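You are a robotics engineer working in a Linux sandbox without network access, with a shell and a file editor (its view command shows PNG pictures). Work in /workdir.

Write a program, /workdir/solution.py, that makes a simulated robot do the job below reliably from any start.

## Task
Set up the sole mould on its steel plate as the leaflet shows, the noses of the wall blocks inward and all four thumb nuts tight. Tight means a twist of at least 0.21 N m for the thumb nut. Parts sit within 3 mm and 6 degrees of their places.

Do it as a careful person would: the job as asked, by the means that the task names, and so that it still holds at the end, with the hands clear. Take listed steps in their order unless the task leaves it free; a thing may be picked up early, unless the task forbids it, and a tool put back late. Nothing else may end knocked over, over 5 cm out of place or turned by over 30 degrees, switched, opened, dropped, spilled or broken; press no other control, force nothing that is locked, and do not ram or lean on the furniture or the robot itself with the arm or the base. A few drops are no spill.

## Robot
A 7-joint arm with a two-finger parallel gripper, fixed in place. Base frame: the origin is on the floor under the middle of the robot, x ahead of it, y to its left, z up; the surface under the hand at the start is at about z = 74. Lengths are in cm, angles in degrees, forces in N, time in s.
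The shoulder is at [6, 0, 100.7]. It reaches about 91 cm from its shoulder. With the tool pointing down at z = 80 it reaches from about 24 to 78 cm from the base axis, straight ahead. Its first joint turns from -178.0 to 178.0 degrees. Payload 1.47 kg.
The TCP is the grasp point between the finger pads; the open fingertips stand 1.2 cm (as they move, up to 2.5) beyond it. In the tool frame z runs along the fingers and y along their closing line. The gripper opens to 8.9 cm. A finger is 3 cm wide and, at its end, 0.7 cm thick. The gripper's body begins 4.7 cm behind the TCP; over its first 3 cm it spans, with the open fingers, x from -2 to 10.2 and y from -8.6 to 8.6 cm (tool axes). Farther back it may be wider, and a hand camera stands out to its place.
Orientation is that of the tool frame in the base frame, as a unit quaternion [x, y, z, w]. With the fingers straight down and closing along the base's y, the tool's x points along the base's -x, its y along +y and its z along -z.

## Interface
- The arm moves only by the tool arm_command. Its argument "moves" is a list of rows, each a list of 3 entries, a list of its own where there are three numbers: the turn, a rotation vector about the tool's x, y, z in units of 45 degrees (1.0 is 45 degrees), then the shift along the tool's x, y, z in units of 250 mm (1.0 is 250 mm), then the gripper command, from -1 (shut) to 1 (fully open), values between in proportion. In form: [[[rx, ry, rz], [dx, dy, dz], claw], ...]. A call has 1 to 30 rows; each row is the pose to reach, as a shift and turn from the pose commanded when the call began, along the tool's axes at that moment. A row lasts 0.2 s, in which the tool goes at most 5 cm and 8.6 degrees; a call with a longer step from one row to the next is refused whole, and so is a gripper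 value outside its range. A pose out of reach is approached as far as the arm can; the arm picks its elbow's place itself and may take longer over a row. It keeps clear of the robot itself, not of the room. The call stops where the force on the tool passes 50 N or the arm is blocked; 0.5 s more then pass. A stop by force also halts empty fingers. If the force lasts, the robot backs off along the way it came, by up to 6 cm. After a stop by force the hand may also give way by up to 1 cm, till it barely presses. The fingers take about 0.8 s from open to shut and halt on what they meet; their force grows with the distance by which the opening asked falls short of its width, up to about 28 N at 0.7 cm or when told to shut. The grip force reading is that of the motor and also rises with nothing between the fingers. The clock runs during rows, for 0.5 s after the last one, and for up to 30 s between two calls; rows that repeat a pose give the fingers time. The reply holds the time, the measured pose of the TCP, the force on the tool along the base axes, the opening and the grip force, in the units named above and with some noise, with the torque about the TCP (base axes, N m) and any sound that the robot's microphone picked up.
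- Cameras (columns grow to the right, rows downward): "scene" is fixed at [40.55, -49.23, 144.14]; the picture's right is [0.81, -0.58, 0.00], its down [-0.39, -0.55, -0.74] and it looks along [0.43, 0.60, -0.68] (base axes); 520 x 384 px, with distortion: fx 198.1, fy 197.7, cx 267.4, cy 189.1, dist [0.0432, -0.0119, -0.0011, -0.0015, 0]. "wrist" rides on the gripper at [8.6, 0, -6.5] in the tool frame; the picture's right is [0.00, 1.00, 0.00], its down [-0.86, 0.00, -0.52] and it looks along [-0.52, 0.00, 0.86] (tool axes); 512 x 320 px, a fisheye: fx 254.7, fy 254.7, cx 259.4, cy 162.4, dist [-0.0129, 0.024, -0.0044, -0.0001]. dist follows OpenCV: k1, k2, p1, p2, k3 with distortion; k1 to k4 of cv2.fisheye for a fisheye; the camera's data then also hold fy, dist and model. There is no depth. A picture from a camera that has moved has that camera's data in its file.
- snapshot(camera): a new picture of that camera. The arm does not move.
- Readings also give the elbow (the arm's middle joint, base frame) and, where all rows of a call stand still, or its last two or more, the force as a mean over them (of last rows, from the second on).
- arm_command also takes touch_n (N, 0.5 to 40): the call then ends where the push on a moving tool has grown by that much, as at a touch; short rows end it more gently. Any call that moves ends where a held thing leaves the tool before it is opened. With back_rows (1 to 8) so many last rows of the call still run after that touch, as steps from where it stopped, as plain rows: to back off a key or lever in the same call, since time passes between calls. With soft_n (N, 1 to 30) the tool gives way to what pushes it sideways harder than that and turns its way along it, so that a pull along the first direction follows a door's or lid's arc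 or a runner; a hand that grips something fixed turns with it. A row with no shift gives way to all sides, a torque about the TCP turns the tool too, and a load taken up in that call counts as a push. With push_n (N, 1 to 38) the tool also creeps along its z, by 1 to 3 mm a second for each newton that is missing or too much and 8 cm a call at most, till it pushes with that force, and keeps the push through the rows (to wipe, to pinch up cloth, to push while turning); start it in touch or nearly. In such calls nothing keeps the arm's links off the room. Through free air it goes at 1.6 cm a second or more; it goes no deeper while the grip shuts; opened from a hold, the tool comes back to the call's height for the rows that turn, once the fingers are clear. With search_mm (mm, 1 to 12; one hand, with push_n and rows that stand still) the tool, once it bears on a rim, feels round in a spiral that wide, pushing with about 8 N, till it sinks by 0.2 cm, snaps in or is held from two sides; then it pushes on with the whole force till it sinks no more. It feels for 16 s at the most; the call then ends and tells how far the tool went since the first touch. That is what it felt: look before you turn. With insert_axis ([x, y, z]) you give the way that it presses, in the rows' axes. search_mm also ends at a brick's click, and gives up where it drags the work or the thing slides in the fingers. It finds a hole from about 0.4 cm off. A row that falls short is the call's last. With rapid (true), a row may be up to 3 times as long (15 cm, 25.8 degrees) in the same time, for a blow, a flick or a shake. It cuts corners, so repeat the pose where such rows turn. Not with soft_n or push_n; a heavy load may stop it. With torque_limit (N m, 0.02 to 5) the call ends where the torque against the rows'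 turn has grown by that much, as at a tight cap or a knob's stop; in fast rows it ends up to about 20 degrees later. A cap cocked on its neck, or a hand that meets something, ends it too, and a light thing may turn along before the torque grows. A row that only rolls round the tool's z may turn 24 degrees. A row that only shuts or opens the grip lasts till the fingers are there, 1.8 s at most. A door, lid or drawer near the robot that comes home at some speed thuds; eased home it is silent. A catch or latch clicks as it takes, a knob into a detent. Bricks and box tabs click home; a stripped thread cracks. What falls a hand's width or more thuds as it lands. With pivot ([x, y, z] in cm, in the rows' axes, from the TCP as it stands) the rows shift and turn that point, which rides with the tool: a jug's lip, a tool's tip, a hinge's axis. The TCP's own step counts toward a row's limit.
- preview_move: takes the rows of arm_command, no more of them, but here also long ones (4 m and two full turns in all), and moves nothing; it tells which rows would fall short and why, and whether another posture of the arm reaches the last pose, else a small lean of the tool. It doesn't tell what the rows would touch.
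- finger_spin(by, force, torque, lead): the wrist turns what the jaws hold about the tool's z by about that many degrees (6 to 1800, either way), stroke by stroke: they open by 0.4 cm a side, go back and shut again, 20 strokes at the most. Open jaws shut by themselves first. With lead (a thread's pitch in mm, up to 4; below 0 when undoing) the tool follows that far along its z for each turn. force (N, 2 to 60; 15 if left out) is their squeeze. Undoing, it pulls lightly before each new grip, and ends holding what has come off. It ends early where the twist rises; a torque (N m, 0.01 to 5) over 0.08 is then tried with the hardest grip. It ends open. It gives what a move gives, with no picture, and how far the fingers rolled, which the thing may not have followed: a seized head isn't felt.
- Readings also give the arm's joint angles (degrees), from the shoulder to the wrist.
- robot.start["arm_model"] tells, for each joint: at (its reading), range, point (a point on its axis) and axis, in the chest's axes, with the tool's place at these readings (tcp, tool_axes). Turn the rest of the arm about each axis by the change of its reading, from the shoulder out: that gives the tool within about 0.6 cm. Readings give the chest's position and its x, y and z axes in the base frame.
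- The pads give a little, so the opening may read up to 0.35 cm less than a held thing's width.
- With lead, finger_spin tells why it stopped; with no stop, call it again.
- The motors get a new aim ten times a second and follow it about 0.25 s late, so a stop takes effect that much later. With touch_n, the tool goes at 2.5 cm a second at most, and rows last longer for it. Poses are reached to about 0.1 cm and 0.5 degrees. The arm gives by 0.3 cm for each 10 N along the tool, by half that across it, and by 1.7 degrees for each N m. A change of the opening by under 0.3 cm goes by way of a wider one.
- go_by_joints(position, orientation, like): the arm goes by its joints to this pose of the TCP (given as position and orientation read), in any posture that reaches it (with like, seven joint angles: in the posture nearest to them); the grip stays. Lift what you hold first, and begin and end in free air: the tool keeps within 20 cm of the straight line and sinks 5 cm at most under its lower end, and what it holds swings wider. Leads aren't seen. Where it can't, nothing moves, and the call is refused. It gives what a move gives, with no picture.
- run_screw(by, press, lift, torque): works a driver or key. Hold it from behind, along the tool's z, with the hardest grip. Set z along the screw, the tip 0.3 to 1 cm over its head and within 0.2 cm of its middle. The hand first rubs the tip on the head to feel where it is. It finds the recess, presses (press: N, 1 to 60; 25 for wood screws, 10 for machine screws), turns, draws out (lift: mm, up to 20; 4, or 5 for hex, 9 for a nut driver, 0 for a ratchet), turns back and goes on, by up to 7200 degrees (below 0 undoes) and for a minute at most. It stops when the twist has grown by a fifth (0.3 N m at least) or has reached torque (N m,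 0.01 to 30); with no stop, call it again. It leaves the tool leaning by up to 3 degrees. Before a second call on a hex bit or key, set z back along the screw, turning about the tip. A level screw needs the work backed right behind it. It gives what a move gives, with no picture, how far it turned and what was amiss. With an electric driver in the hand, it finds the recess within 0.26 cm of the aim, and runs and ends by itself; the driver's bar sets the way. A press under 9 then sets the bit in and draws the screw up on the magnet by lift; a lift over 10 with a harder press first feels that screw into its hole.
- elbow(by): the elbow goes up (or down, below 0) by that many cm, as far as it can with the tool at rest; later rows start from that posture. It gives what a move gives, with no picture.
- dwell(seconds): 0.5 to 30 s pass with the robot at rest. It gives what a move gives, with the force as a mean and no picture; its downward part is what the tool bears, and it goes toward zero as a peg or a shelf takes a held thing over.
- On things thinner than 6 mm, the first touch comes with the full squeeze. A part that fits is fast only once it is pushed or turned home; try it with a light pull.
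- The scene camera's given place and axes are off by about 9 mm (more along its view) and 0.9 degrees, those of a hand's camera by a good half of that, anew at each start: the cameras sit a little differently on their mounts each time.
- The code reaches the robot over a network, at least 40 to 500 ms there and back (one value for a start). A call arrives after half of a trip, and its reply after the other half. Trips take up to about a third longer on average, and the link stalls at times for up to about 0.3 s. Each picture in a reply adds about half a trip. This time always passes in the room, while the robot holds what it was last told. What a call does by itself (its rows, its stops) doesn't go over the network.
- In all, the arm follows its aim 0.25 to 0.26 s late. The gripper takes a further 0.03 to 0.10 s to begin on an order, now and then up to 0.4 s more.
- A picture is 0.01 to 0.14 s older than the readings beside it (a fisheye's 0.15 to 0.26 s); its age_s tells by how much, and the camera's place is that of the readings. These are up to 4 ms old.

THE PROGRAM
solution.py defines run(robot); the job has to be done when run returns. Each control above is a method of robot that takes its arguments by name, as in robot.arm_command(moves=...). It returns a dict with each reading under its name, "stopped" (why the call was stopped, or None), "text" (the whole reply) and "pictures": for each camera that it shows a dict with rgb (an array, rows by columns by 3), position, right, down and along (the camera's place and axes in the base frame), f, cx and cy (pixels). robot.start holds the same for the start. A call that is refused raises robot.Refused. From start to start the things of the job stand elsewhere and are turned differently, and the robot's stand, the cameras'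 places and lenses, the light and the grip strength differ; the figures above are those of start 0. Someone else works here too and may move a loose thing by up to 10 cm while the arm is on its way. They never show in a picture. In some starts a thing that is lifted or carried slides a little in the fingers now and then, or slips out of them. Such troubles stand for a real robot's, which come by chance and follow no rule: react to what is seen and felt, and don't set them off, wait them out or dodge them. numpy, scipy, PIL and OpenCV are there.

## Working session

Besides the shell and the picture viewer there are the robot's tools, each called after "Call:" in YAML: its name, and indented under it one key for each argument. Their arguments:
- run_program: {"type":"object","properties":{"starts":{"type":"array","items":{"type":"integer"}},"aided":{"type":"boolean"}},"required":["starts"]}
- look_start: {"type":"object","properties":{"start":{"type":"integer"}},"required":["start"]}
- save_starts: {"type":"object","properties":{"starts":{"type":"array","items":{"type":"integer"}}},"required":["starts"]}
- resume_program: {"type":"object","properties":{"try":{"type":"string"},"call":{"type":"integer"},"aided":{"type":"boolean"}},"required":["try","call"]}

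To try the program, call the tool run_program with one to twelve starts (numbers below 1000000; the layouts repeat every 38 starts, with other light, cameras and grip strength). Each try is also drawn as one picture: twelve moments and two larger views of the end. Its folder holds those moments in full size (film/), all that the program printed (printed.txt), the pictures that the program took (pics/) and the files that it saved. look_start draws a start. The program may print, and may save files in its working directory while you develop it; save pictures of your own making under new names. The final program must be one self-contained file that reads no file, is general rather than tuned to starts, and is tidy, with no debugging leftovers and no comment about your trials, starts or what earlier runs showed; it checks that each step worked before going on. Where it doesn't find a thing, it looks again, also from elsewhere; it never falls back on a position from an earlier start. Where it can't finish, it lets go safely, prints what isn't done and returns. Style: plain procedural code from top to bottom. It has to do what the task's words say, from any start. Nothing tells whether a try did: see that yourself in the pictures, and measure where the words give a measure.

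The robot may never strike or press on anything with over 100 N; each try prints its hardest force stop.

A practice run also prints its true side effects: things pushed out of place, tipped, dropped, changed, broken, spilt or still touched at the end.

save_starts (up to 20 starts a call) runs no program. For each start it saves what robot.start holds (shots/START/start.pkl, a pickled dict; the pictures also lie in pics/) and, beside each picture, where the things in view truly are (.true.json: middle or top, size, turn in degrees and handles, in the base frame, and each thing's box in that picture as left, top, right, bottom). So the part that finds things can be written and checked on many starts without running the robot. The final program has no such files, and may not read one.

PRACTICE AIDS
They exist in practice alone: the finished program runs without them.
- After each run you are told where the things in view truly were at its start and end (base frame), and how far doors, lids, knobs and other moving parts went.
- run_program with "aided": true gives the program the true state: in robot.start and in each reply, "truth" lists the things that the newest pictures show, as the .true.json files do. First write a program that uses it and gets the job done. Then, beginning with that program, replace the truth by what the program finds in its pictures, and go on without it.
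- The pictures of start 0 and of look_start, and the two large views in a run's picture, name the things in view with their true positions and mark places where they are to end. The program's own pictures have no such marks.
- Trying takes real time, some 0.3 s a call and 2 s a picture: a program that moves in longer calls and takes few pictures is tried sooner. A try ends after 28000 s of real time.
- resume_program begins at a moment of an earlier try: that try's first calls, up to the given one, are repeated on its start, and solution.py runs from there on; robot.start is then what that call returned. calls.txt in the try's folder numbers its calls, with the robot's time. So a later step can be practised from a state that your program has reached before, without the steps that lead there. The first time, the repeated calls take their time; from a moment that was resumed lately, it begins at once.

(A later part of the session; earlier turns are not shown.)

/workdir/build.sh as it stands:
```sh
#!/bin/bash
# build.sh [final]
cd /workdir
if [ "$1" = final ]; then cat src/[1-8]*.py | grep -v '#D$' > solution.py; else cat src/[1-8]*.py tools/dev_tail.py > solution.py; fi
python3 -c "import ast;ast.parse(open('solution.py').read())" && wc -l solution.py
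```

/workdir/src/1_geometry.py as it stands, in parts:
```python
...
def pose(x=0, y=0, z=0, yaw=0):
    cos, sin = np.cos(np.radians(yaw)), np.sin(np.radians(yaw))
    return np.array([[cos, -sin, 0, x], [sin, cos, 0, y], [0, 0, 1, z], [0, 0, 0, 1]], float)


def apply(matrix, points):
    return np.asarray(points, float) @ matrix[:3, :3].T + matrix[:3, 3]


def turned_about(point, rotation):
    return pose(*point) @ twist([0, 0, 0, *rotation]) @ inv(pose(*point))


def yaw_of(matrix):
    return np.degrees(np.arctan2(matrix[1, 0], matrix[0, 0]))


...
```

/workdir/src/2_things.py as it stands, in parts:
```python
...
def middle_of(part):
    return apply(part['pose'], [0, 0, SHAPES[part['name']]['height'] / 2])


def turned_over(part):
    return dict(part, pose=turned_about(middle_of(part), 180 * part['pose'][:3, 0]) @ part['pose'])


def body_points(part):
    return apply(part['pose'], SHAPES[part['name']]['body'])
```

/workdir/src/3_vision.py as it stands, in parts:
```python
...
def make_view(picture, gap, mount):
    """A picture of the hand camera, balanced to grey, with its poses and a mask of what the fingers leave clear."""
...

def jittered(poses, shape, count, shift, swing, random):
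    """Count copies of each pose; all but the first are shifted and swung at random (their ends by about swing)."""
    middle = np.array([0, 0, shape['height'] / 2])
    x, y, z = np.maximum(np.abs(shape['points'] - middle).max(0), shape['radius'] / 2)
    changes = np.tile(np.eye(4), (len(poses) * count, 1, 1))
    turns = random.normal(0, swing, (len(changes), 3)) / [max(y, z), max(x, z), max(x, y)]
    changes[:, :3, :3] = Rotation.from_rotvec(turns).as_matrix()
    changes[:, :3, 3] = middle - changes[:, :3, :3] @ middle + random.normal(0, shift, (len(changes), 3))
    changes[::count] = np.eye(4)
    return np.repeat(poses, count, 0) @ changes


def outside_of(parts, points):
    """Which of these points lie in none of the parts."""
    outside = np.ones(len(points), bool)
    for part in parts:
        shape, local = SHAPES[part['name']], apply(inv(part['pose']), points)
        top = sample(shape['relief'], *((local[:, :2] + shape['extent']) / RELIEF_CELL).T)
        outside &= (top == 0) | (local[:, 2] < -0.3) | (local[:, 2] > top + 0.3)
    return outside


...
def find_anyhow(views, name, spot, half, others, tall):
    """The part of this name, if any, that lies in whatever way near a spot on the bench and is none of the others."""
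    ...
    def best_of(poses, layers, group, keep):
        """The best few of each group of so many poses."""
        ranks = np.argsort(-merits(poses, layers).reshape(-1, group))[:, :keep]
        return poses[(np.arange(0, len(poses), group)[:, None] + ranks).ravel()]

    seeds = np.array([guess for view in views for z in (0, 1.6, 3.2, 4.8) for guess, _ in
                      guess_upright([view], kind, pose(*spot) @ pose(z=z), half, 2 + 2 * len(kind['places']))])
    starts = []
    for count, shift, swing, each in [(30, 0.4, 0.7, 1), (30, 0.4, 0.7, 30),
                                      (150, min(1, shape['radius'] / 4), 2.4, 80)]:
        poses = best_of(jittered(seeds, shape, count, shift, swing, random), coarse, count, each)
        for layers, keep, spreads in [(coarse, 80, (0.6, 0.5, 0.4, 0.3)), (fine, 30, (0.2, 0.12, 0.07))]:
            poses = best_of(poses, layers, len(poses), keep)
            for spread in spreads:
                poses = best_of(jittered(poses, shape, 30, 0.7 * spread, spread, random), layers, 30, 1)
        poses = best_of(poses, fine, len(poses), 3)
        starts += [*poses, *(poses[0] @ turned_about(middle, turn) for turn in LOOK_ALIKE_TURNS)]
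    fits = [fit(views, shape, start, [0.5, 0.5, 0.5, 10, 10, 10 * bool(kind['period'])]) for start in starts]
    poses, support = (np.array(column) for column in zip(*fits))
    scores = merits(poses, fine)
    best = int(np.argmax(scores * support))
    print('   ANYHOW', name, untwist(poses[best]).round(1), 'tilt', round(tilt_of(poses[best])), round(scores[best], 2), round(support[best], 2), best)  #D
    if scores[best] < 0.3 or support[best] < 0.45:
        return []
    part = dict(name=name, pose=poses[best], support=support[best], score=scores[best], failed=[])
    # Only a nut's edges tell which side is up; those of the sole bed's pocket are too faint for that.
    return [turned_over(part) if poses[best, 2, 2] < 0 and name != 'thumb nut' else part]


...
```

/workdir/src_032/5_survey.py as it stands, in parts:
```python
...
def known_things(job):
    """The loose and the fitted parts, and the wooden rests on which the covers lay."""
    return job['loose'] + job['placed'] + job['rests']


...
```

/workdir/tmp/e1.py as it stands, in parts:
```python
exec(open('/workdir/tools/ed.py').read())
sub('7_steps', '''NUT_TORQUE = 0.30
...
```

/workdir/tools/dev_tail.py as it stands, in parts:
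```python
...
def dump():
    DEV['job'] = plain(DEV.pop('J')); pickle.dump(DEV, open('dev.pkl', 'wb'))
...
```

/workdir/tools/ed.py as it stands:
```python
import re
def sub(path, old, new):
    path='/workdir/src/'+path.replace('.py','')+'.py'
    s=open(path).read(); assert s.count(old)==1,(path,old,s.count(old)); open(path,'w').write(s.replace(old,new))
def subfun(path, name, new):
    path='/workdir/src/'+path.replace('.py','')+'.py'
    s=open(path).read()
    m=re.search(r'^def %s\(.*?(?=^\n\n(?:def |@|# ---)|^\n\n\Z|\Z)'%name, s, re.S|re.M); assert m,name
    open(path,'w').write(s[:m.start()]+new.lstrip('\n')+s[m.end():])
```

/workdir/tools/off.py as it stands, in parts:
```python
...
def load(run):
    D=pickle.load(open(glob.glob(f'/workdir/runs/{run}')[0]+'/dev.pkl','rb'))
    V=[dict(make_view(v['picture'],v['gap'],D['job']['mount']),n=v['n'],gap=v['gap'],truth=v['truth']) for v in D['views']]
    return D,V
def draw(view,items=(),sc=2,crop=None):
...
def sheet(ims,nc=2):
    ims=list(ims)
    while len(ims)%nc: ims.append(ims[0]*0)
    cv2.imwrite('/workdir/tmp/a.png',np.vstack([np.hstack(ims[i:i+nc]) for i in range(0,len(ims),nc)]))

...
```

View /workdir/tmp/a.png

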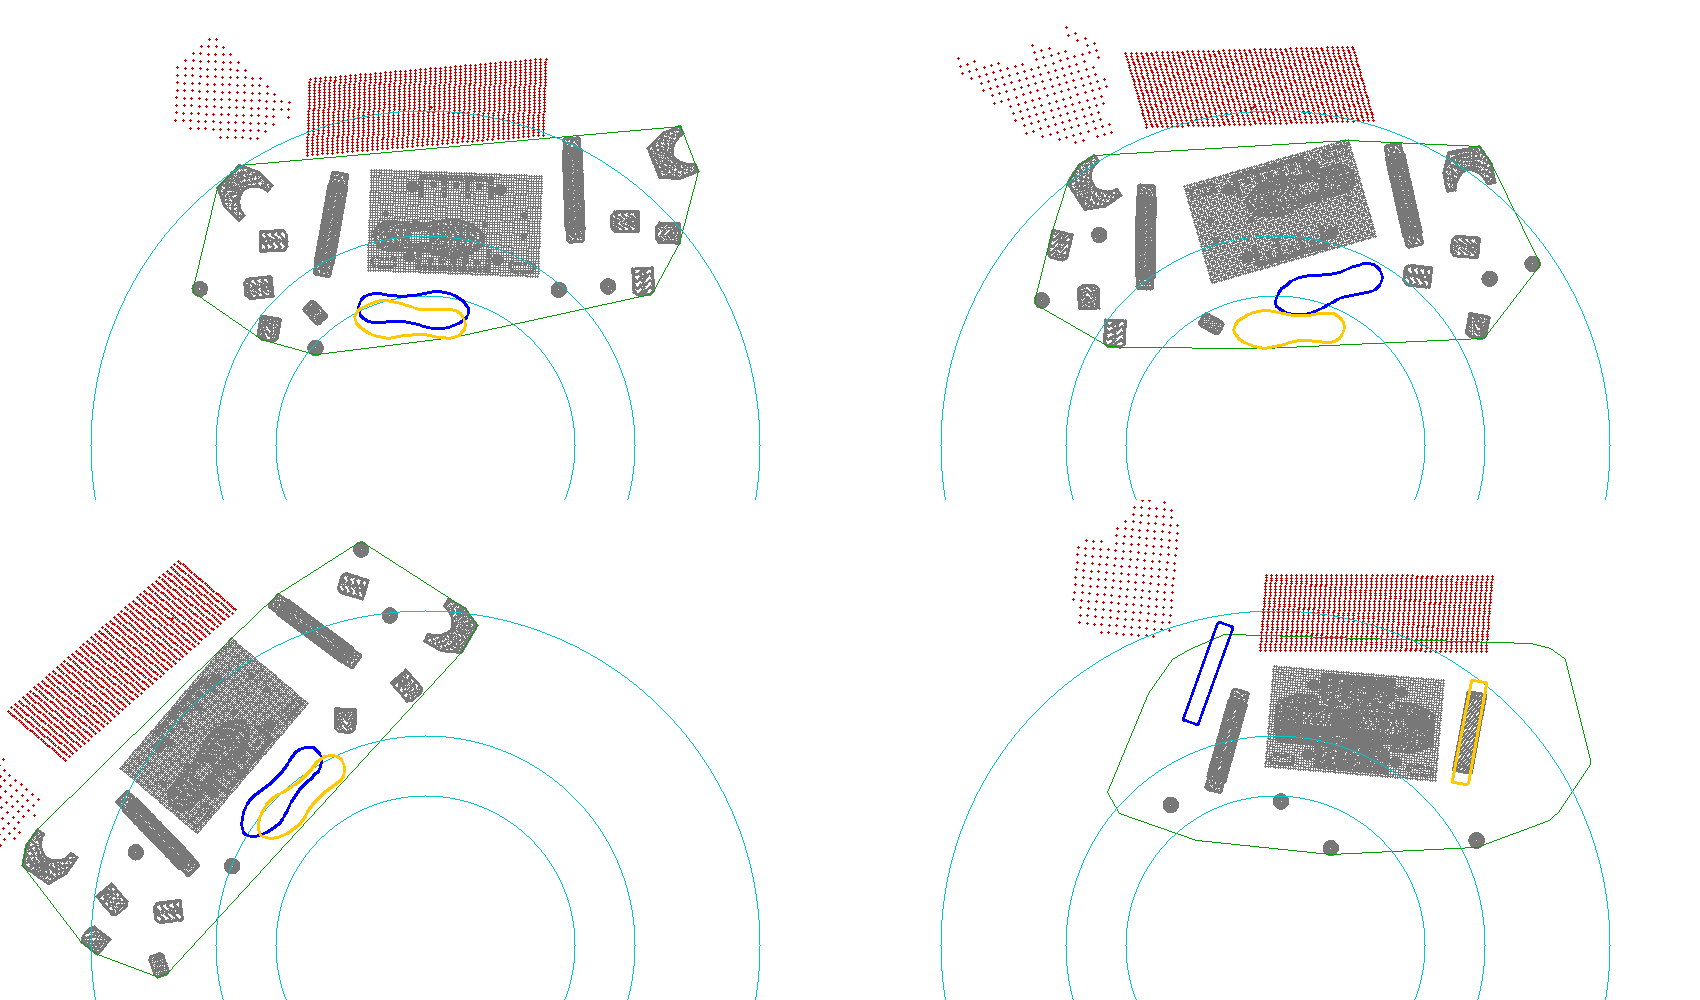

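```bash
cd /workdir && grep -n -A22 "direct 502" runs/037_start23/log.txt | cut -c1-250; echo; grep -v "measure\|FIND\|at grasp\|untwine" runs/037_start25/log.txt | sed -n '/=====/,$p' | cut -c1-150 | grep -v "slipped\|SLIPPED\|UPRIGHT\|   held\|   hold"
```

```text
223:slotted cover [ 47.6 -48.3  74. ] r 63.7 tilt 0 ((0, 0, 0), 0, 0, 0, 0) 0.1 direct 502
224-   measure [-0.4   0.08 -0.07] [0.96] 506 TRUE [ 0. -0.  0.] yaw -0 tilt 0
225-   measure [ 0.07 -0.19 -2.7 ] [0.12] 508 TRUE [-7.4  2.2  0. ] yaw 8 tilt 0
226-   FIND slotted cover [([54.0, -53.1, 75.0], 0.64, 0.65), ([50.9, -52.3, 75.0], 0.43, 0.5), ([57.9, -53.2, 75.0], 0.41, 0.34), ([63.9, -32.6, 75.0], 0.35, 0.34), ([53.9, -53.2, 74.0], 0.7, 0.9), ([57.6, -54.2, 74.0], 0.43, 0.66), ([50.3, -52.2, 7
227-   FIND slotted cover [([54.5, -52.7, 75.0], 0.68, 0.61), ([51.2, -51.8, 75.0], 0.51, 0.51), ([53.9, -53.1, 74.0], 0.76, 0.94), ([50.5, -51.0, 74.0], 0.51, 0.38), ([56.3, -50.5, 74.0], 0.38, 0.28)]
228-   FIND slotted cover [([53.8, -53.4, 75.0], 0.55, 0.41), ([51.2, -50.6, 75.0], 0.45, 0.26), ([56.0, -51.0, 75.0], 0.4, 0.23), ([53.9, -53.1, 74.0], 0.71, 0.77), ([51.3, -50.3, 74.0], 0.5, 0.32)]
229-   FIND slotted cover [([53.6, -53.4, 75.0], 0.63, 0.44), ([51.1, -50.6, 75.0], 0.44, 0.19), ([56.4, -51.5, 75.0], 0.39, 0.14), ([57.1, -55.4, 75.0], 0.35, 0.3), ([53.8, -53.2, 74.0], 0.69, 0.77), ([51.3, -50.3, 74.0], 0.43, 0.28), ([56.6, -55.0,
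230-   ANYHOW slotted cover [ 53.8 -53.2  73.9   0.2   0.  -15.2] tilt 0 0.71 0.88 3
231-   FOUND slotted cover [ 53.8 -53.2  74.3] tilt 0 0.88 522 TRUE [ 0.1 -0.   0.1] yaw 0 tilt 0
232-WOULD SEARCH slotted cover
233-WOULD SEARCH slotted cover
234-FAILED the slotted cover cannot be gripped where it lies 522
235-===== slotted cover
236-slotted cover [46.8  9.6 75. ] r 42.0 tilt 0 ((0, 0, 0), 180, 0, 0, 0) 0.1 direct 523
237-   measure [-0.02 -0.02 -0.05] [0.94] 527 TRUE [-0.  0.  0.] yaw 1 tilt 0
238-   measure [-0.06  0.01  0.21] [0.83] 529 TRUE [0. 0. 0.] yaw 0 tilt 0
239-   at grasp [ 0.04  0.07  0.02  0.13  0.1  -0.01] None
240-   held [-0.02  0.04  0.01 -0.14 -0.21 -0.2 ] 0.74 532 3.19 3.16 TRUE [ 0.1  0.  -0. ] yaw 0 tilt 0
241-UPRIGHT IN HAND slotted cover TRUE [ 0.1 -0.   0. ] yaw 0 tilt 0
242-INJECT slotted cover 536 real 905
243-The slotted cover slipped out of the fingers; looking for it.
244-   SLIPPED [ 2.5 -7.3  5.3] 536 None
245-   FIND slotted cover [([43.2, -15.8, 75.0], 0.6, 0.43), ([44.1, -19.3, 75.0], 0.47, 0.35), ([44.0, -18.5, 74.0], 0.58, 0.24), ([43.0, -15.3, 74.0], 0.5, 0.32)]

===== slotted cover
slotted cover [33.1 50.7 75. ] r 57.5 tilt 0 ((0, 0, 0), 180, 0, 0, 0) 0.1 direct 315
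INJECT slotted cover 330 real 535
   ANYHOW slotted cover [ 55.3  29.6  79.8  72.5 136.   49.6] tilt 40 0.66 0.91 13
   ANYHOW slotted cover [ 55.7  29.9  79.2 -22.6 -42.6 118.2] tilt 40 0.67 0.84 14
   FOUND slotted cover [55.5 29.7 79.5] tilt 40 0.84 347 TRUE [-0.  0. -0.] yaw -0 tilt 42
slotted cover [55.7 29.9 79.2] r 58.0 tilt 40 ('pinch', (-4, 0, 0), 0, 30, 0) 27.6 fetch 347
   set down [-0.03  0.24 -0.4   0.35  0.14 -0.06] 58 [ 53. -13.  77.  91.   1.  32.] 361
   ANYHOW slotted cover [  58.    -8.3   74.    -1.     1.3 -103.8] tilt 1 0.73 0.88 3
   FOUND slotted cover [58.  -8.3 74.4] tilt 0 0.87 378 TRUE [-0. -0.  0.] yaw -0 tilt 0
slotted cover [58.  -8.3 74. ] r 52.6 tilt 0 ((0, 0, 0), 180, 0, 0, 0) 0.2 direct 378
INJECT slotted cover 392 real 680
   ANYHOW slotted cover [ 57.9  33.9  77.3  44.3  96.1 107.5] tilt 86 0.59 0.43 16
WOULD SEARCH slotted cover
WOULD SEARCH slotted cover
FAILED no slotted cover was found 401
===== slotted cover
slotted cover [67.3 14.3 75. ] r 62.9 tilt 0 ((0, 0, 0), 180, 0, 0, 0) 0.1 direct 402
INJECT slotted cover 418 real 730
   ANYHOW slotted cover [ 57.   28.7  79.2  -7.4 -67.8 130. ] tilt 53 0.63 0.87 15
   ANYHOW slotted cover [ 57.   28.8  79.2  -7.  -67.  130.3] tilt 52 0.52 0.83 16
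   FOUND slotted cover [56.9 28.5 79.4] tilt 52 0.83 434 TRUE [-0.  -0.1  0. ] yaw 0 tilt 55
slotted cover [57.  28.8 79.2] r 58.6 tilt 52 ('pinch', (0, 0, 0), 0, 30, 0) 23.5 fetch 434
   set down [ 0.03 -0.04 -0.08  0.08  0.09  0.13] 57 [54. -7. 78. 97.  4. 32.] 448
   ANYHOW slotted cover [  59.2   -6.5   74.    -0.9    1.3 -103.9] tilt 1 0.74 0.86 17
   FOUND slotted cover [59.2 -6.5 74.4] tilt 0 0.86 465 TRUE [ 0. -0.  0.] yaw -0 tilt 0
slotted cover [59.2 -6.5 74. ] r 53.6 tilt 0 ((0, 0, 0), 180, 0, 0, 0) 0.2 direct 465
INJECT slotted cover 480 real 872
   ANYHOW slotted cover [ 43.9  22.7  80.2  38.6 169.7 -15.8] tilt 12 0.65 0.9 6
   ANYHOW slotted cover [ 43.9  22.8  80.2  38.7 169.5 -16.4] tilt 12 0.71 0.89 20
   FOUND slotted cover [43.9 22.7 79.8] tilt 12 0.89 494 TRUE [ 0.   0.1 -0. ] yaw 0 tilt 13
slotted cover [44.  22.6 79.4] r 44.2 tilt 12 ((0, 0, 0), 0, 0, 0, 0) 13.6 fetch 494
   set down [ 0.   -0.08 -0.01 -0.13  0.02 -0.01] 0 [44. -1. 77. 29.  1. -0.] 509
slotted cover [49.9 -1.  74. ] r 44.0 tilt 0 ((0, 0, 0), 0, 0, 0, 0) 0.1 direct 511
INJECT slotted cover 527 real 979
   ANYHOW slotted cover [  46.9   23.    80.3  -59.6 -158.6   29.8] tilt 21 0.76 0.91 20
   ANYHOW slotted cover [ 46.7  22.8  79.6   9.6  24.9 136.8] tilt 21 0.74 0.91 8
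   FOUND slotted cover [46.8 22.9 80. ] tilt 21 0.91 541 TRUE [0. 0. 0.] yaw 0 tilt 23
slotted cover [46.7 22.8 79.6] r 46.6 tilt 21 ((0, 0, 0), 0, 0, 0, 0) 15.6 fetch 541
   set down [ 0.05  0.01  0.02  0.2   0.18 -0.13] 0 [42.  1. 77.  1. -0. -0.] 555
slotted cover [48.2  0.8 74. ] r 42.2 tilt 0 ((0, 0, 0), 0, 0, 0, 0) 0.1 direct 557
INJECT slotted cover 571 real 1086
   ANYHOW slotted cover [  46.1   24.1   79.8  -68.7 -166.3   -0.2] tilt 0 0.77 0.91 13
   ANYHOW slotted cover [ 46.1  24.1  79.    0.7   1.1 135. ] tilt 1 0.75 0.84 0
   FOUND slotted cover [46.1 24.1 79.4] tilt 1 0.84 585 TRUE [-0.  0. -0.] yaw -0 tilt 0
slotted cover [46.1 24.1 79. ] r 46.7 tilt 1 ((0, 0, 0), 0, 0, 0, 0) 12.2 fetch 585
   set down [-0.01  0.1   0.01  0.3  -0.18  0.07] 0 [ 46.  -3.  77. -19.  -0.  -0.] 598
slotted cover [51.7 -2.7 74. ] r 45.8 tilt 0 ((0, 0, 0), 0, 0, 0, 0) 0.1 direct 600
INJECT slotted cover 614 real 1197
   ANYHOW slotted cover [ 48.3  21.8  78.2   0.4   0.8 135. ] tilt 1 0.71 0.8 14
   ANYHOW slotted cover [ 48.3  21.9  78.2   0.9   1.4 135. ] tilt 1 0.76 0.85 1
   FOUND slotted cover [48.3 21.9 78.6] tilt 1 0.85 628 TRUE [-0.  0. -0.] yaw 0 tilt 0
slotted cover [48.3 21.9 78.2] r 47.6 tilt 1 ((4, 0, 0), 0, 6, 0, 0) 14.7 fetch 628
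   set down [-0.09  0.02  0.06  0.29  0.26 -0.31] 0 [38.  1. 77.  1. -0. -7.] 642
slotted cover [48.2  0.8 74. ] r 42.2 tilt 0 ((0, 0, 0), 0, 0, 0, 0) 0.1 direct 644
INJECT slotted cover 658 real 1335
   ANYHOW slotted cover [ 43.8  39.5  79.1 -15.6 -45.8 135.5] tilt 37 0.62 0.87 0
   ANYHOW slotted cover [ 44.1  39.4  78.6 -17.7 -43.3 136.6] tilt 36 0.63 0.7 8
   FOUND slotted cover [43.9 39.2 78.9] tilt 36 0.7 674 TRUE [ 0.3 -0.3  0.6] yaw 0 tilt 39
slotted cover [44.1 39.4 78.6] r 54.8 tilt 36 ((0, 0, 0), 180, 36, 0, 18) 27.4 fetch 674
   NO GRIP False 4.67 3.16
   ANYHOW slotted cover [ 43.8  39.5  79.1 -15.4 -45.6 135.6] tilt 37 0.63 0.85 9
   ANYHOW slotted cover [ 43.8  39.5  78.8 -12.7 -46.  135.5] tilt 37 0.65 0.74 15
   FOUND slotted cover [43.7 39.3 79.2] tilt 37 0.74 702 TRUE [ 0.  -0.1  0.3] yaw -0 tilt 39
slotted cover [43.8 39.5 78.8] r 54.7 tilt 37 ('pinch', (4, 0, 0), 0, 30, 0) 27.3 fetch 702
   ANYHOW slotted cover [ 43.8  39.5  79.1 -15.8 -45.9 135.6] tilt 37 0.65 0.89 1
   ANYHOW slotted cover [ 44.1  39.4  78.3 -18.2 -40.4 137.5] tilt 34 0.65 0.65 8
   FOUND slotted cover [43.9 39.2 78.6] tilt 34 0.65 721 TRUE [ 0.3 -0.4  0.8] yaw 0 tilt 39
slotted cover [44.1 39.4 78.3] r 54.8 tilt 34 ((-4, 0, 0), 0, -30, 0, 18) 35.1 fetch 721
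   NO GRIP True 1.36 3.16
   ANYHOW slotted cover [ 43.4  39.3  79.   -0.5  -1.9 158.5] tilt 1 0.7 0.85 14
   ANYHOW slotted cover [ 43.3  39.3  79.    0.5   2.2 158.4] tilt 2 0.7 0.87 0
   FOUND slotted cover [43.3 39.3 79.4] tilt 2 0.87 746 TRUE [-0.  -0.1 -0. ] yaw -0 tilt 0
slotted cover [43.3 39.3 79. ] r 54.2 tilt 2 ((4, 0, 0), 180, 0, 0, 0) 25.8 fetch 746
   set down [ 0.07  0.03  0.05 -0.17 -0.08 -0.02] 0 [56. 74. 77. 14. -0.  0.] 762
slotted cover [19.9 50.3 74. ] r 52.2 tilt 0 ((0, 0, 0), 180, 0, 0, 0) 0.1 direct 764
INJECT slotted cover 778 real 1658
   ANYHOW slotted cover [ 44.   24.4  78.2   0.1   0.  -31.6] tilt 0 0.74 0.87 3
   ANYHOW slotted cover [  44.    24.4   79.   -48.9 -172.9    1.1] tilt 1 0.72 0.88 13
   FOUND slotted cover [44.  24.4 78.6] tilt 1 0.88 793 TRUE [-0. -0. -0.] yaw -0 tilt 0
end
```

```bash
cd /workdir && cat > tmp/t2.py <<'EOF'
exec(open('/workdir/tools/off.py').read())
D,V=load('037_start23')
sel=[v for v in V if 497<=v['n']<=522 or v['n']>=776]
print([v['n'] for v in sel])
D2,V2=load('037_start25')
sel2=[v for v in V2 if 392<=v['n']<=401]
sheet([draw(v,sc=1) for v in sel+sel2],4)
EOF
python3 tmp/t2.py
```

```text
[498, 506, 508, 511, 514, 518, 522, 779, 782, 785]
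```

View /workdir/tmp/a.png

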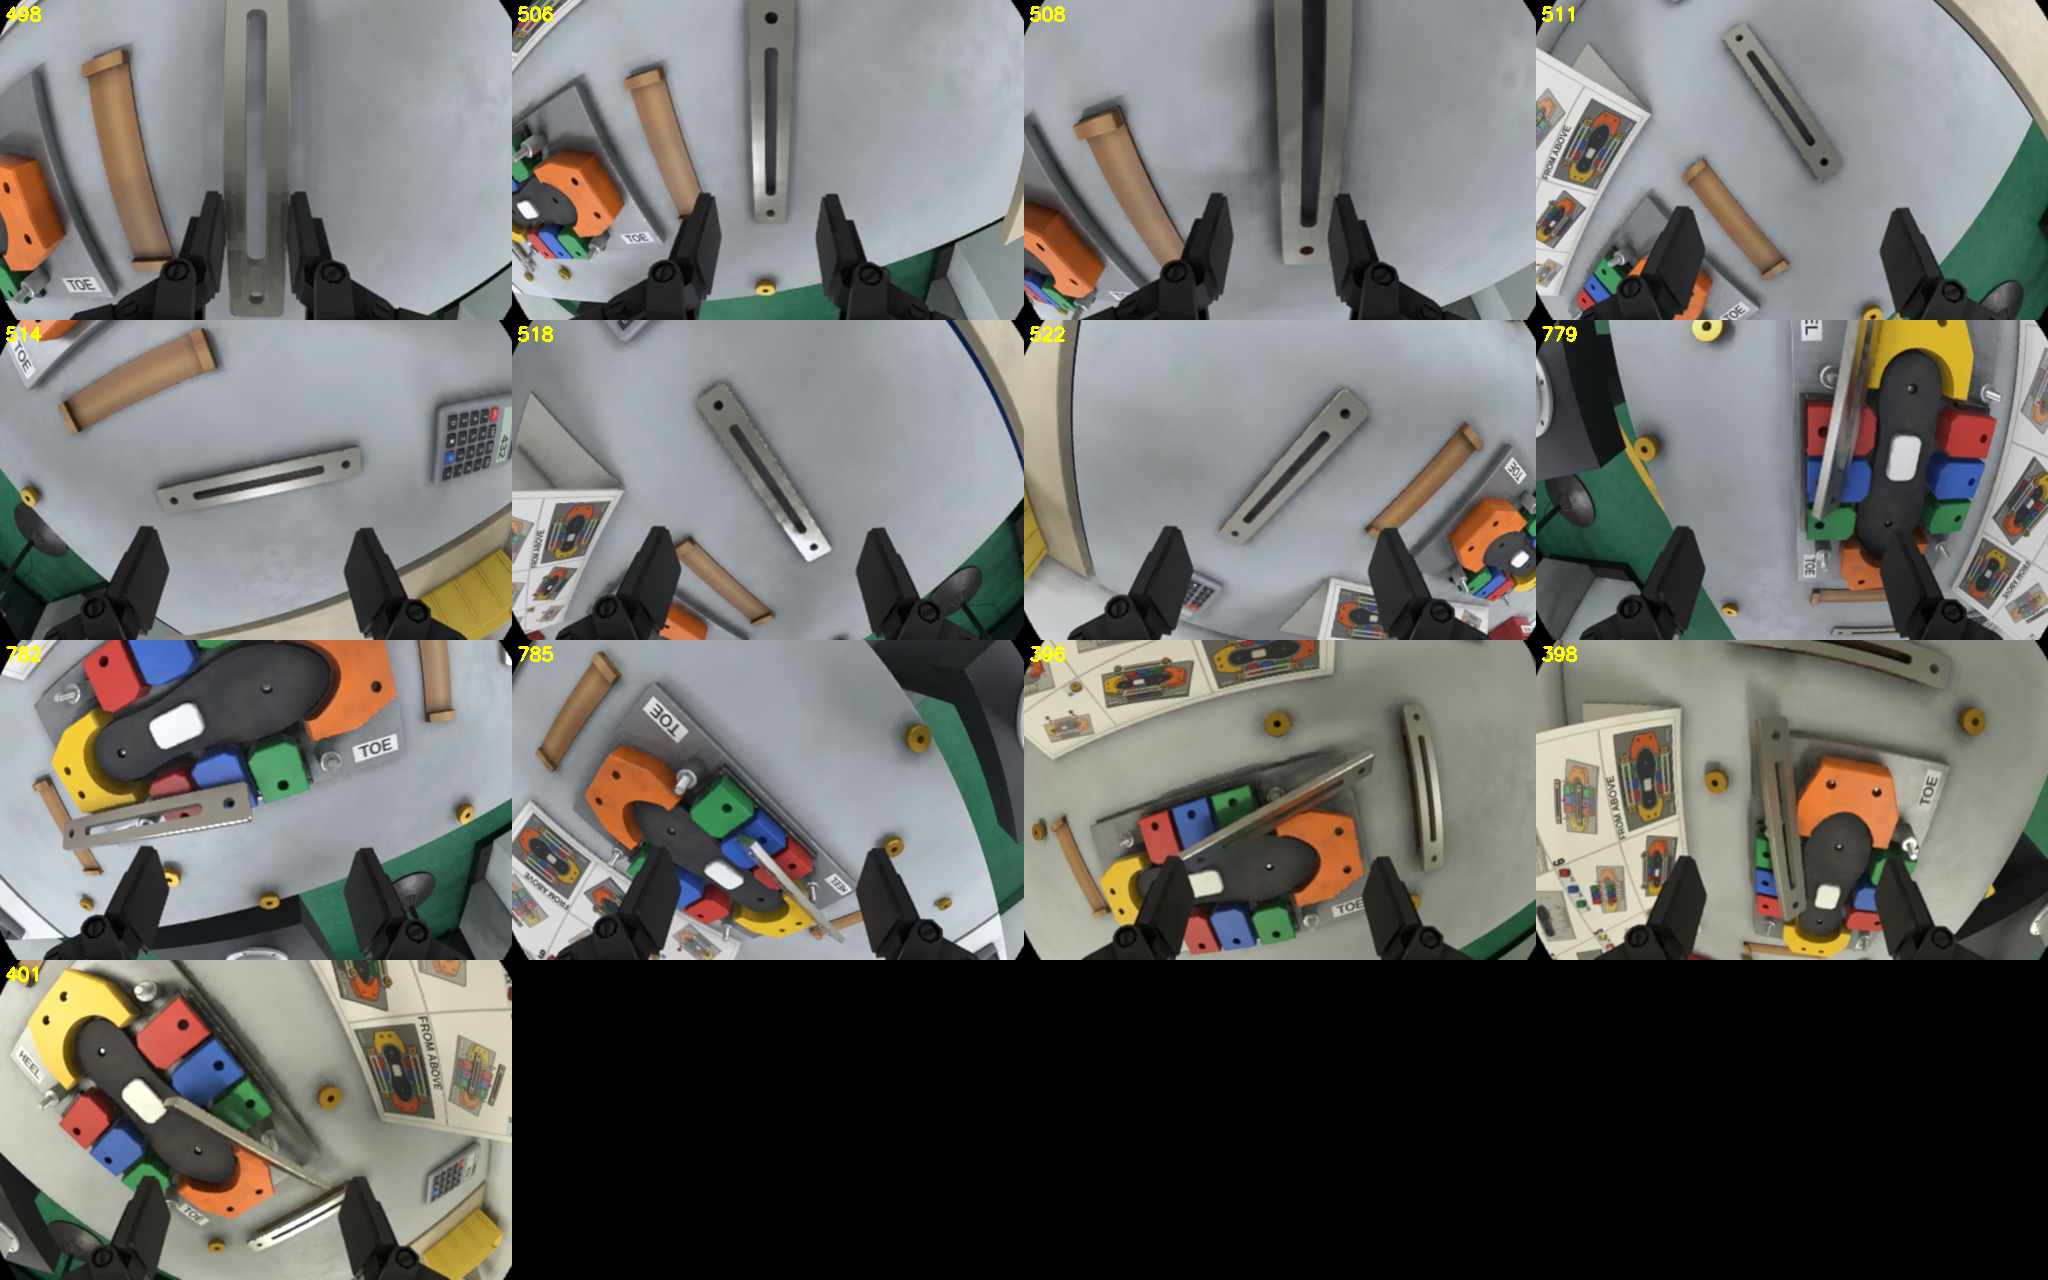

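```bash
cd /workdir && ls -lt tmp/*.py | head -20; cat tools/exp.sh
```

```text
-rw-r--r-- 1 agent agent   259 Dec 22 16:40 tmp/t2.py
-rw-r--r-- 1 agent agent  1906 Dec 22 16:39 tmp/e.py
-rw-r--r-- 1 agent agent   721 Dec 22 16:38 tmp/t1.py
-rw-r--r-- 1 agent agent   914 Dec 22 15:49 tmp/p1.py
-rw-r--r-- 1 agent agent  2131 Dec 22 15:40 tmp/c3.py
-rw-r--r-- 1 agent agent  1770 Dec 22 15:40 tmp/c2.py
-rw-r--r-- 1 agent agent  1129 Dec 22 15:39 tmp/c1.py
-rw-r--r-- 1 agent agent   503 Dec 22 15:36 tmp/v2.py
-rw-r--r-- 1 agent agent  1224 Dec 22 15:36 tmp/ex.py
-rw-r--r-- 1 agent agent   457 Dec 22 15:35 tmp/v1.py
-rw-r--r-- 1 agent agent   518 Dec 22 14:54 tmp/s26.py
-rw-r--r-- 1 agent agent 73497 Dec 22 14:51 tmp/final_033.py
-rw-r--r-- 1 agent agent 73420 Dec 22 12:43 tmp/final_candidate.py
-rw-r--r-- 1 agent agent   872 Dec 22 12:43 tmp/t.py
-rw-r--r-- 1 agent agent   844 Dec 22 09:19 tmp/lay2.py
-rw-r--r-- 1 agent agent   574 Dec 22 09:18 tmp/cover.py
-rw-r--r-- 1 agent agent  1739 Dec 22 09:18 tmp/lay.py
-rw-r--r-- 1 agent agent 71950 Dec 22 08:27 tmp/before.py
-rw-r--r-- 1 agent agent   827 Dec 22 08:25 tmp/platemove.py
-rw-r--r-- 1 agent agent  1349 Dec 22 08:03 tmp/e3.py
#!/bin/bash
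# exp.sh RUN CALL file.py : job = last checkpoint at or before CALL
cd /workdir; ./build.sh >/dev/null
cat >> solution.py <<F

def _run(robot):
    old = pickle.load(open('/workdir/runs/$1/dev.pkl', 'rb'))
    job = dict(old['points'][max(n for n in old['points'] if n <= $2)], robot=robot); DEV['J'] = job; DEV['n'] = $2
    last = [v for v in old['views'] if v['n'] <= $2][-1]; job['held'] = last['held']
    if 'orientation' in robot.start: note(job, robot.start)
    else: note(job, [r for n, _, _, _, r in old['log'] if n <= $2 and 'orientation' in r][-1])
    if job['reading']['grasp_force'] > 10: job['opening'] = 0
$(sed 's/^/    /' $3)
F
```

```bash
cd /workdir && cat tmp/ex.py tmp/c1.py tmp/c3.py; ls -la tmp/*.pkl
```

```text
# extract compact cases from the drop runs: for each FOUND event the far and near views, job state and truth
exec(open('/workdir/tools/off.py').read())
import re
cases=[]
for run in sorted(glob.glob('/workdir/runs/036_*')):
    D=pickle.load(open(run+'/dev.pkl','rb'))
    for l in open(run+'/log.txt'):
        m=re.search(r'FOUND ([a-z ]+) \[(.*?)\] tilt (\d+) ([\d.]+) (\d+)',l)
        if m:
            n=int(m[5]); vs=[v for v in D['views'] if v['n']<=n][-6:]
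            cp=max(k for k in D['points'] if k<=n)
            cases.append(dict(run=run[-11:],n=n,name=m[1],mid=np.array(m[2].split(),float),tilt=int(m[3]),views=vs,job=D['points'][cp],line=l.strip()))
    if '23' in run[-3:]:
        vs=[v for v in D['views'] if 395<v['n']<419 or 525<v['n']<551]
        print([(v['n'],v['gap']) for v in vs])
        pickle.dump(vs,open('/workdir/tmp/padviews.pkl','wb'))
    del D
for name in set(c['name'] for c in cases): pickle.dump([c for c in cases if c['name']==name],open('/workdir/tmp/cases_%s.pkl'%name.split()[0],'wb'))
vs=pickle.load(open('/workdir/tmp/padviews.pkl','rb'))
sheet([draw(dict(make_view(v['picture'],v['gap'],v['mount']),n=v['n']),sc=1.5) for v in [v for v in vs if v['n']<419][-2:]+vs[-2:]],2)
exec(open('/workdir/tools/off.py').read())
C=pickle.load(open('/workdir/tmp/cases_slotted.pkl','rb'))
c=[c for c in C if c['n']==438][0]; job=c['job']
V=[dict(make_view(v['picture'],v['gap'],job['mount']),n=v['n']) for v in c['views']]
print([v['n'] for v in V],[t for t in c['views'][-1]['truth'] if 'cover' in t['name']])
job['loose']=[p for p in job['loose'] if p['name']!='slotted cover']
spot=apply(job['plate'],[13.9,6,-1.4]); print(spot)
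for k in range(6):
    t=time.time(); f=find_anyhow(V[:3],'slotted cover',spot,(16,16),known_things(job),job['tall']); print(time.time()-t)
t=[t for t in c['views'][-1]['truth'] if 'cover' in t['name'] and t.get('tilt',0)>20][0]
sh=SHAPES['slotted cover']
fine=[evidence(v,KINDS['slotted cover'],known_things(job),job['tall'],1.2) for v in V]
best=None
for s in (1,-1):
    P=pose(*t['centre'],t['yaw'])@twist([0,0,0,s*44,0,0])@pose(z=-.4)
    P,sup=fit(V[:3],sh,P,[.5,.5,.5,10,10,10]); print(s,untwist(P).round(1),sup,match_poses(V[:3],fine[:3],sh,P[None]),match_poses(V[3:],fine[3:],sh,P[None]),fit(V[3:],sh,P,[.5,.5,.5,10,10,10])[1])
    if best is None or sup>best[1]: best=P,sup
exec(open('/workdir/tools/off.py').read())
cv2.setNumThreads(1)
import io,contextlib
src=open('/workdir/src/3_vision.py').read()
old=src[src.index('def find_anyhow'):src.index('def match_features')]
new=old.replace("""        poses = jittered(seeds, shape, count, shift, swing, random)
""","""        poses = jittered(seeds, shape, count, shift, swing, random)
        ranks = np.argsort(-merits(poses, coarse).reshape(-1, count))[:, :each]
        poses = poses[(count * np.arange(len(seeds))[:, None] + ranks).ravel()]
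""").replace("count, shift, swing in [(30, 0.4, 0.7), (150, min(1, shape['radius'] / 4), 2.4)]","count, shift, swing, each in PASSES(min(1, shape['radius'] / 4))")
exec(new)
VAR={'d':lambda s:[(30,.4,.7,1),(150,s,2.4,1)],'old':lambda s:[(30,.4,.7,30),(150,s,2.4,80)],'a':lambda s:[(30,.4,.7,1),(150,s,2.4,80)],'b':lambda s:[(30,.4,.7,30),(150,s,2.4,1)],'c':lambda s:[(30,.4,.7,2),(150,s,2.4,2)]}

_g=guess_upright; cache_={}
def guess_upright(views,kind,frame,half,count):
    k=(views[0]['n'],frame[2,3])
    if k not in cache_: cache_[k]=_g(views,kind,frame,half,count)
    return cache_[k]
rnd=np.random.default_rng(1)
for nm in sys.argv[1:]:
  C=pickle.load(open('/workdir/tmp/cases_%s.pkl'%nm,'rb')); last=np.zeros(3)
  for c in C:
    job=dict(c['job']); name=c['name']
    if c['mid'][2]<75.5 and c['n']!=438 or norm(c['mid']-last)<1 or any(v['gap']<8.5 for v in c['views']): continue
    last=c['mid']; cache_.clear()
    V=[dict(make_view(v['picture'],v['gap'],job['mount']),n=v['n']) for v in c['views'][:3]]
    job['loose']=[p for p in job['loose'] if p['name']!=name]
    true=min((t['centre'] for t in c['views'][-1]['truth'] if t['name']==name),key=lambda t:norm(t-c['mid']))
    spot=np.r_[true[:2]+rnd.uniform(-5,5,2),74]; out=[]
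    for var in ('old','a','d'):
        PASSES=VAR[var]
        with contextlib.redirect_stdout(io.StringIO()): f=find_anyhow(V,name,spot,(16,16),known_things(job),job['tall'])
        out.append((round(float(norm(middle_of(f[0])-true)),1),round(float(f[0]['support']),2)) if f else None)
    print(name[:4],c['run'][-2:],c['n'],c['tilt'],out,flush=True)
  del C
-rw-r--r-- 1 agent agent  1542427 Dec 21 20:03 tmp/R.pkl
-rw-r--r-- 1 agent agent 25677605 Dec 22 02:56 tmp/cases.pkl
-rw-r--r-- 1 agent agent 12043313 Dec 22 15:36 tmp/cases_arch.pkl
-rw-r--r-- 1 agent agent 30106724 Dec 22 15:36 tmp/cases_heel.pkl
-rw-r--r-- 1 agent agent 65824963 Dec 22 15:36 tmp/cases_slotted.pkl
-rw-r--r-- 1 agent agent 90225369 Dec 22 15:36 tmp/cases_sole.pkl
-rw-r--r-- 1 agent agent 78470448 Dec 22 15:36 tmp/cases_toe.pkl
-rw-r--r-- 1 agent agent    61741 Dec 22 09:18 tmp/layouts.pkl
-rw-r--r-- 1 agent agent  4944148 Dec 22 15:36 tmp/padviews.pkl
```

```bash
cd /workdir && cat > tmp/e.py <<'EOF'
exec(open('/workdir/tools/ed.py').read())
sub('3_vision','''    return [turned_over(part) if poses[best, 2, 2] < 0 and name != 'thumb nut' else part]
''','''    if part['pose'][2, 2] < 0 and name != 'thumb nut':
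        part = turned_over(part)
    if part['pose'][2, 2] > 0.999 and part['pose'][2, 3] < spot[2] + 0.25:
        part['pose'] = pose(*part['pose'][:2, 3], spot[2], yaw_of(part['pose']))
    part['pose'][2, 3] += max(0, spot[2] - body_points(part)[:, 2].min())
    return [part]
''')
EOF
python3 tmp/e.py; cat > tmp/ex2.py <<'EOF'
exec(open('/workdir/tools/off.py').read())
cases=[]
for run,ns in [('037_start23',[785,434,657,729]),('037_start25',[401,434,674,721])]:
    D=pickle.load(open('/workdir/runs/'+run+'/dev.pkl','rb'))
    for n in ns:
        vs=[v for v in D['views'] if v['n']<=n][-3:]
        cp=max(k for k in D['points'] if k<n)
        cases.append(dict(run=run,n=n,views=vs,job=D['points'][cp]))
    del D
pickle.dump(cases,open('/workdir/tmp/cases_steep.pkl','wb'))
EOF
python3 tmp/ex2.py; cat > tmp/c4.py <<'EOF'
exec(open('/workdir/tools/off.py').read())
cv2.setNumThreads(1)
import io,contextlib
src=open('/workdir/src/3_vision.py').read()
jit=src[src.index('def jittered'):src.index('def outside_of')]
_g=guess_upright; cache_={}
def guess_upright(views,kind,frame,half,count):
    k=(views[0]['n'],frame[2,3])
    if k not in cache_: cache_[k]=_g(views,kind,frame,half,count)
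    return cache_[k]
C=pickle.load(open('/workdir/tmp/cases_steep.pkl','rb')); name='slotted cover'
for c in C[int(sys.argv[1])::2]:
    job=dict(c['job']); cache_.clear()
    V=[dict(make_view(v['picture'],v['gap'],job['mount']),n=v['n']) for v in c['views']]
    job['loose']=[p for p in job['loose'] if p['name']!=name]
    t=max((t for t in c['views'][-1]['truth'] if t['name']==name),key=lambda t:t.get('tilt',0)%180); true=np.array(t['centre'])
    far=c['n'] in (785,401)
    spot=np.r_[true[:2]+(2 if far else .2),74]; print(c['run'],c['n'],t['tilt'])
    for d in (2,3,4.5):
        exec(jit.replace("shape['radius'] / 2)","min(shape['radius'] / 2, %f))"%(10.5/d))); out=[]
        for k in range(4):
            with contextlib.redirect_stdout(io.StringIO()): f=find_anyhow(V,name,spot,(16,16) if far else (3,3),known_things(job),job['tall'])
            out.append((round(float(norm(middle_of(f[0])-true)),1),round(float(f[0]['support']),2)) if f else None)
        print('  ',d,out,flush=True)
EOF
export OMP_NUM_THREADS=1 OPENBLAS_NUM_THREADS=1; time (python3 tmp/c4.py 0 > tmp/o0.txt & python3 tmp/c4.py 1 > tmp/o1.txt; wait); cat tmp/o0.txt tmp/o1.txt
```

```text
037_start23 785 50
   2 [(7.2, 0.46), (5.2, 0.51), None, None]
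   3 [(12.4, 0.51), (4.2, 0.58), (0.0, 0.81), (0.4, 0.65)]
   4.5 [(1.0, 0.63), (0.4, 0.66), (0.5, 0.66), (0.4, 0.66)]
037_start23 657 42
   2 [(0.1, 0.91), (0.1, 0.91), (0.1, 0.91), (0.1, 0.91)]
   3 [(0.1, 0.91), (0.1, 0.91), (0.1, 0.91), (0.1, 0.91)]
   4.5 [(0.1, 0.91), (0.1, 0.91), (0.1, 0.91), (0.1, 0.91)]
037_start25 401 55
   2 [(12.4, 0.48), (11.5, 0.49), (7.5, 0.49), (10.3, 0.48)]
   3 [(10.4, 0.48), (10.5, 0.48), (10.5, 0.49), (12.1, 0.58)]
   4.5 [(14.6, 0.51), (10.5, 0.48), (10.4, 0.49), (14.8, 0.5)]
037_start25 674 40
   2 [(2.9, 0.74), (2.8, 0.65), (2.7, 0.76), (2.7, 0.76)]
   3 [(2.7, 0.74), (2.9, 0.73), (2.7, 0.74), (2.8, 0.74)]
   4.5 [(2.5, 0.7), (2.7, 0.75), (2.7, 0.74), (2.7, 0.76)]
037_start23 434 41
   2 [(0.1, 0.89), (0.1, 0.89), (0.1, 0.89), (0.1, 0.89)]
   3 [(0.1, 0.89), (0.1, 0.9), (0.1, 0.89), (0.1, 0.89)]
   4.5 [(0.1, 0.9), (0.1, 0.9), (1.0, 0.57), (1.8, 0.55)]
037_start23 729 43
   2 [(0.0, 0.93), (0.0, 0.93), (0.0, 0.93), (0.0, 0.93)]
   3 [(0.0, 0.93), (0.0, 0.93), (0.0, 0.93), (0.0, 0.93)]
   4.5 [(0.0, 0.93), (0.0, 0.93), (0.0, 0.93), (0.0, 0.93)]
037_start25 434 55
   2 [(0.1, 0.83), (0.2, 0.65), (0.1, 0.83), (0.1, 0.84)]
   3 [(0.2, 0.65), (0.1, 0.83), (0.1, 0.83), (0.2, 0.65)]
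   4.5 [(0.1, 0.83), (0.2, 0.65), (0.2, 0.65), (0.2, 0.65)]
037_start25 721 40
   2 [(2.7, 0.71), (2.7, 0.74), (2.5, 0.71), (2.7, 0.7)]
   3 [(2.7, 0.73), (2.5, 0.65), (2.6, 0.72), (2.7, 0.74)]
   4.5 [(2.5, 0.69), (2.7, 0.73), (2.8, 0.62), (2.7, 0.72)]
real	3m43.300s
user	7m8.584s
sys	0m8.826s
```

```bash
cd /workdir && cat > tmp/c5.py <<'EOF'
exec(open('/workdir/tools/off.py').read())
cv2.setNumThreads(1)
import io,contextlib
src=open('/workdir/src/3_vision.py').read()
old=src[src.index('def find_anyhow'):src.index('def match_features')]
a=old.index("    for count, shift, swing, each in"); b=old.index("        for layers, keep")
new=old[:a]+'''    for count, shift, swing, each, roll in PASSES:
        poses = best_of(jittered(seeds @ turned_about(middle, (roll, 0, 0)), shape, count, shift, swing, random), coarse, count, each)
'''+old[b:]
exec(new)
_g=guess_upright; cache_={}
def guess_upright(views,kind,frame,half,count):
    k=(views[0]['n'],frame[2,3])
    if k not in cache_: cache_[k]=_g(views,kind,frame,half,count)
    return cache_[k]
C=pickle.load(open('/workdir/tmp/cases_steep.pkl','rb')); name='slotted cover'
C=[c for c in C if c['n'] in (785,401,674) or c['n']==434 and '25' in c['run']]
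for c in C[int(sys.argv[1])::2]:
    job=dict(c['job']); cache_.clear()
    V=[dict(make_view(v['picture'],v['gap'],job['mount']),n=v['n']) for v in c['views']]
    job['loose']=[p for p in job['loose'] if p['name']!=name]
    t=max((t for t in c['views'][-1]['truth'] if t['name']==name),key=lambda t:t.get('tilt',0)%180); true=np.array(t['centre'])
    far=c['n'] in (785,401)
    spot=np.r_[true[:2]+(2 if far else .2),74]; print(c['run'],c['n'],t)
    for PASSES in ([(30,.4,.7,1,50),(30,.4,.7,1,-50)],[(100,1,1,80,50),(100,1,1,80,-50)]):
        out=[]
        for k in range(4):
            with contextlib.redirect_stdout(io.StringIO()): f=find_anyhow(V,name,spot,(16,16) if far else (3,3),known_things(job),job['tall'])
            out.append((round(float(norm(middle_of(f[0])-true)),1),round(float(f[0]['support']),2)) if f else None)
        print('  ',out,flush=True)
    S=np.array([g for v in cache_.values() for g,_ in v]); L=apply(inv(pose(*true,t['yaw'])),S[:,:3,3]); Y=np.array([(yaw_of(s)-t['yaw']+90)%180-90 for s in S])
    o=np.argsort(norm(L,axis=1)+abs(Y)/5)[:5]; print(np.c_[L,Y][o].round(1))
EOF
export OMP_NUM_THREADS=1 OPENBLAS_NUM_THREADS=1; time (python3 tmp/c5.py 0 > tmp/o0.txt & python3 tmp/c5.py 1 > tmp/o1.txt; wait); cat tmp/o0.txt tmp/o1.txt
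```

```text
037_start23 785 {'name': 'slotted cover', 'centre': [45.2, -7.1, 79.6], 'size': [20.8, 3.2, 0.8], 'yaw': 77.0, 'tilt': 50, 'foot_top_z': [78.2, 81.1]}
   [(0.4, 0.66), (0.0, 0.81), (0.0, 0.81), (0.4, 0.66)]
   [(3.5, 0.6), (1.4, 0.62), (12.3, 0.52), (0.4, 0.66)]
[[ 0.  -0.  -0.8  1.7]
 [-1.1  1.5 -0.8  1.7]
 [ 0.4  0.8 -2.4  1.7]
 [ 1.2  0.5 -2.4  1.7]
 [-3.5 -0.1 -0.8  1.7]]
037_start25 434 {'name': 'slotted cover', 'centre': [56.9, 28.5, 79.5], 'size': [20.8, 3.2, 0.8], 'yaw': 148.0, 'tilt': 55, 'foot_top_z': [76.2, 82.8]}
   [(0.2, 0.65), (0.1, 0.83), (0.2, 0.65), (0.2, 0.65)]
   [(0.2, 0.65), (0.2, 0.63), (0.2, 0.63), (0.1, 0.83)]
[[-0.3  0.4 -0.7 -0.8]
 [ 1.1  0.1 -0.7 -4.2]
 [-1.   0.6 -2.3 -0.8]
 [-2.5  0.2 -0.7 -4.2]
 [-1.2 -0.4 -2.3 -4.2]]
037_start25 401 {'name': 'slotted cover', 'centre': [56.8, 28.5, 79.5], 'size': [20.8, 3.2, 0.8], 'yaw': 148.0, 'tilt': 55, 'foot_top_z': [76.2, 82.8]}
   [(10.4, 0.48), (8.5, 0.46), (9.5, 0.46), None]
   [(14.2, 0.51), (14.2, 0.5), (10.5, 0.47), (14.4, 0.51)]
[[ 1.6 -0.2 -0.7 -0.8]
 [-2.  -0.1 -0.7 -0.8]
 [-1.  -0.4 -2.3 -4.2]
 [ 3.  -0.6 -2.3 -4.2]
 [-0.7 -0.8 -3.9 -4.2]]
037_start25 674 {'name': 'slotted cover', 'centre': [46.3, 38.9, 79.5], 'size': [20.8, 3.2, 0.8], 'yaw': -38.0, 'tilt': 40, 'foot_top_z': [78.2, 80.8]}
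   [(2.8, 0.64), (2.6, 0.62), (2.6, 0.62), (2.6, 0.62)]
   [(2.6, 0.63), (2.6, 0.62), (2.6, 0.63), (2.6, 0.62)]
[[ 0.7 -0.1 -0.7 -1.6]
 [ 1.2 -1.6 -0.7 -1.6]
 [ 1.3  2.  -0.7 -1.6]
 [ 0.3  0.8 -2.3 -1.6]
 [-0.7 -1.2 -2.3 -1.6]]
real	0m55.456s
user	1m43.178s
sys	0m4.508s
```

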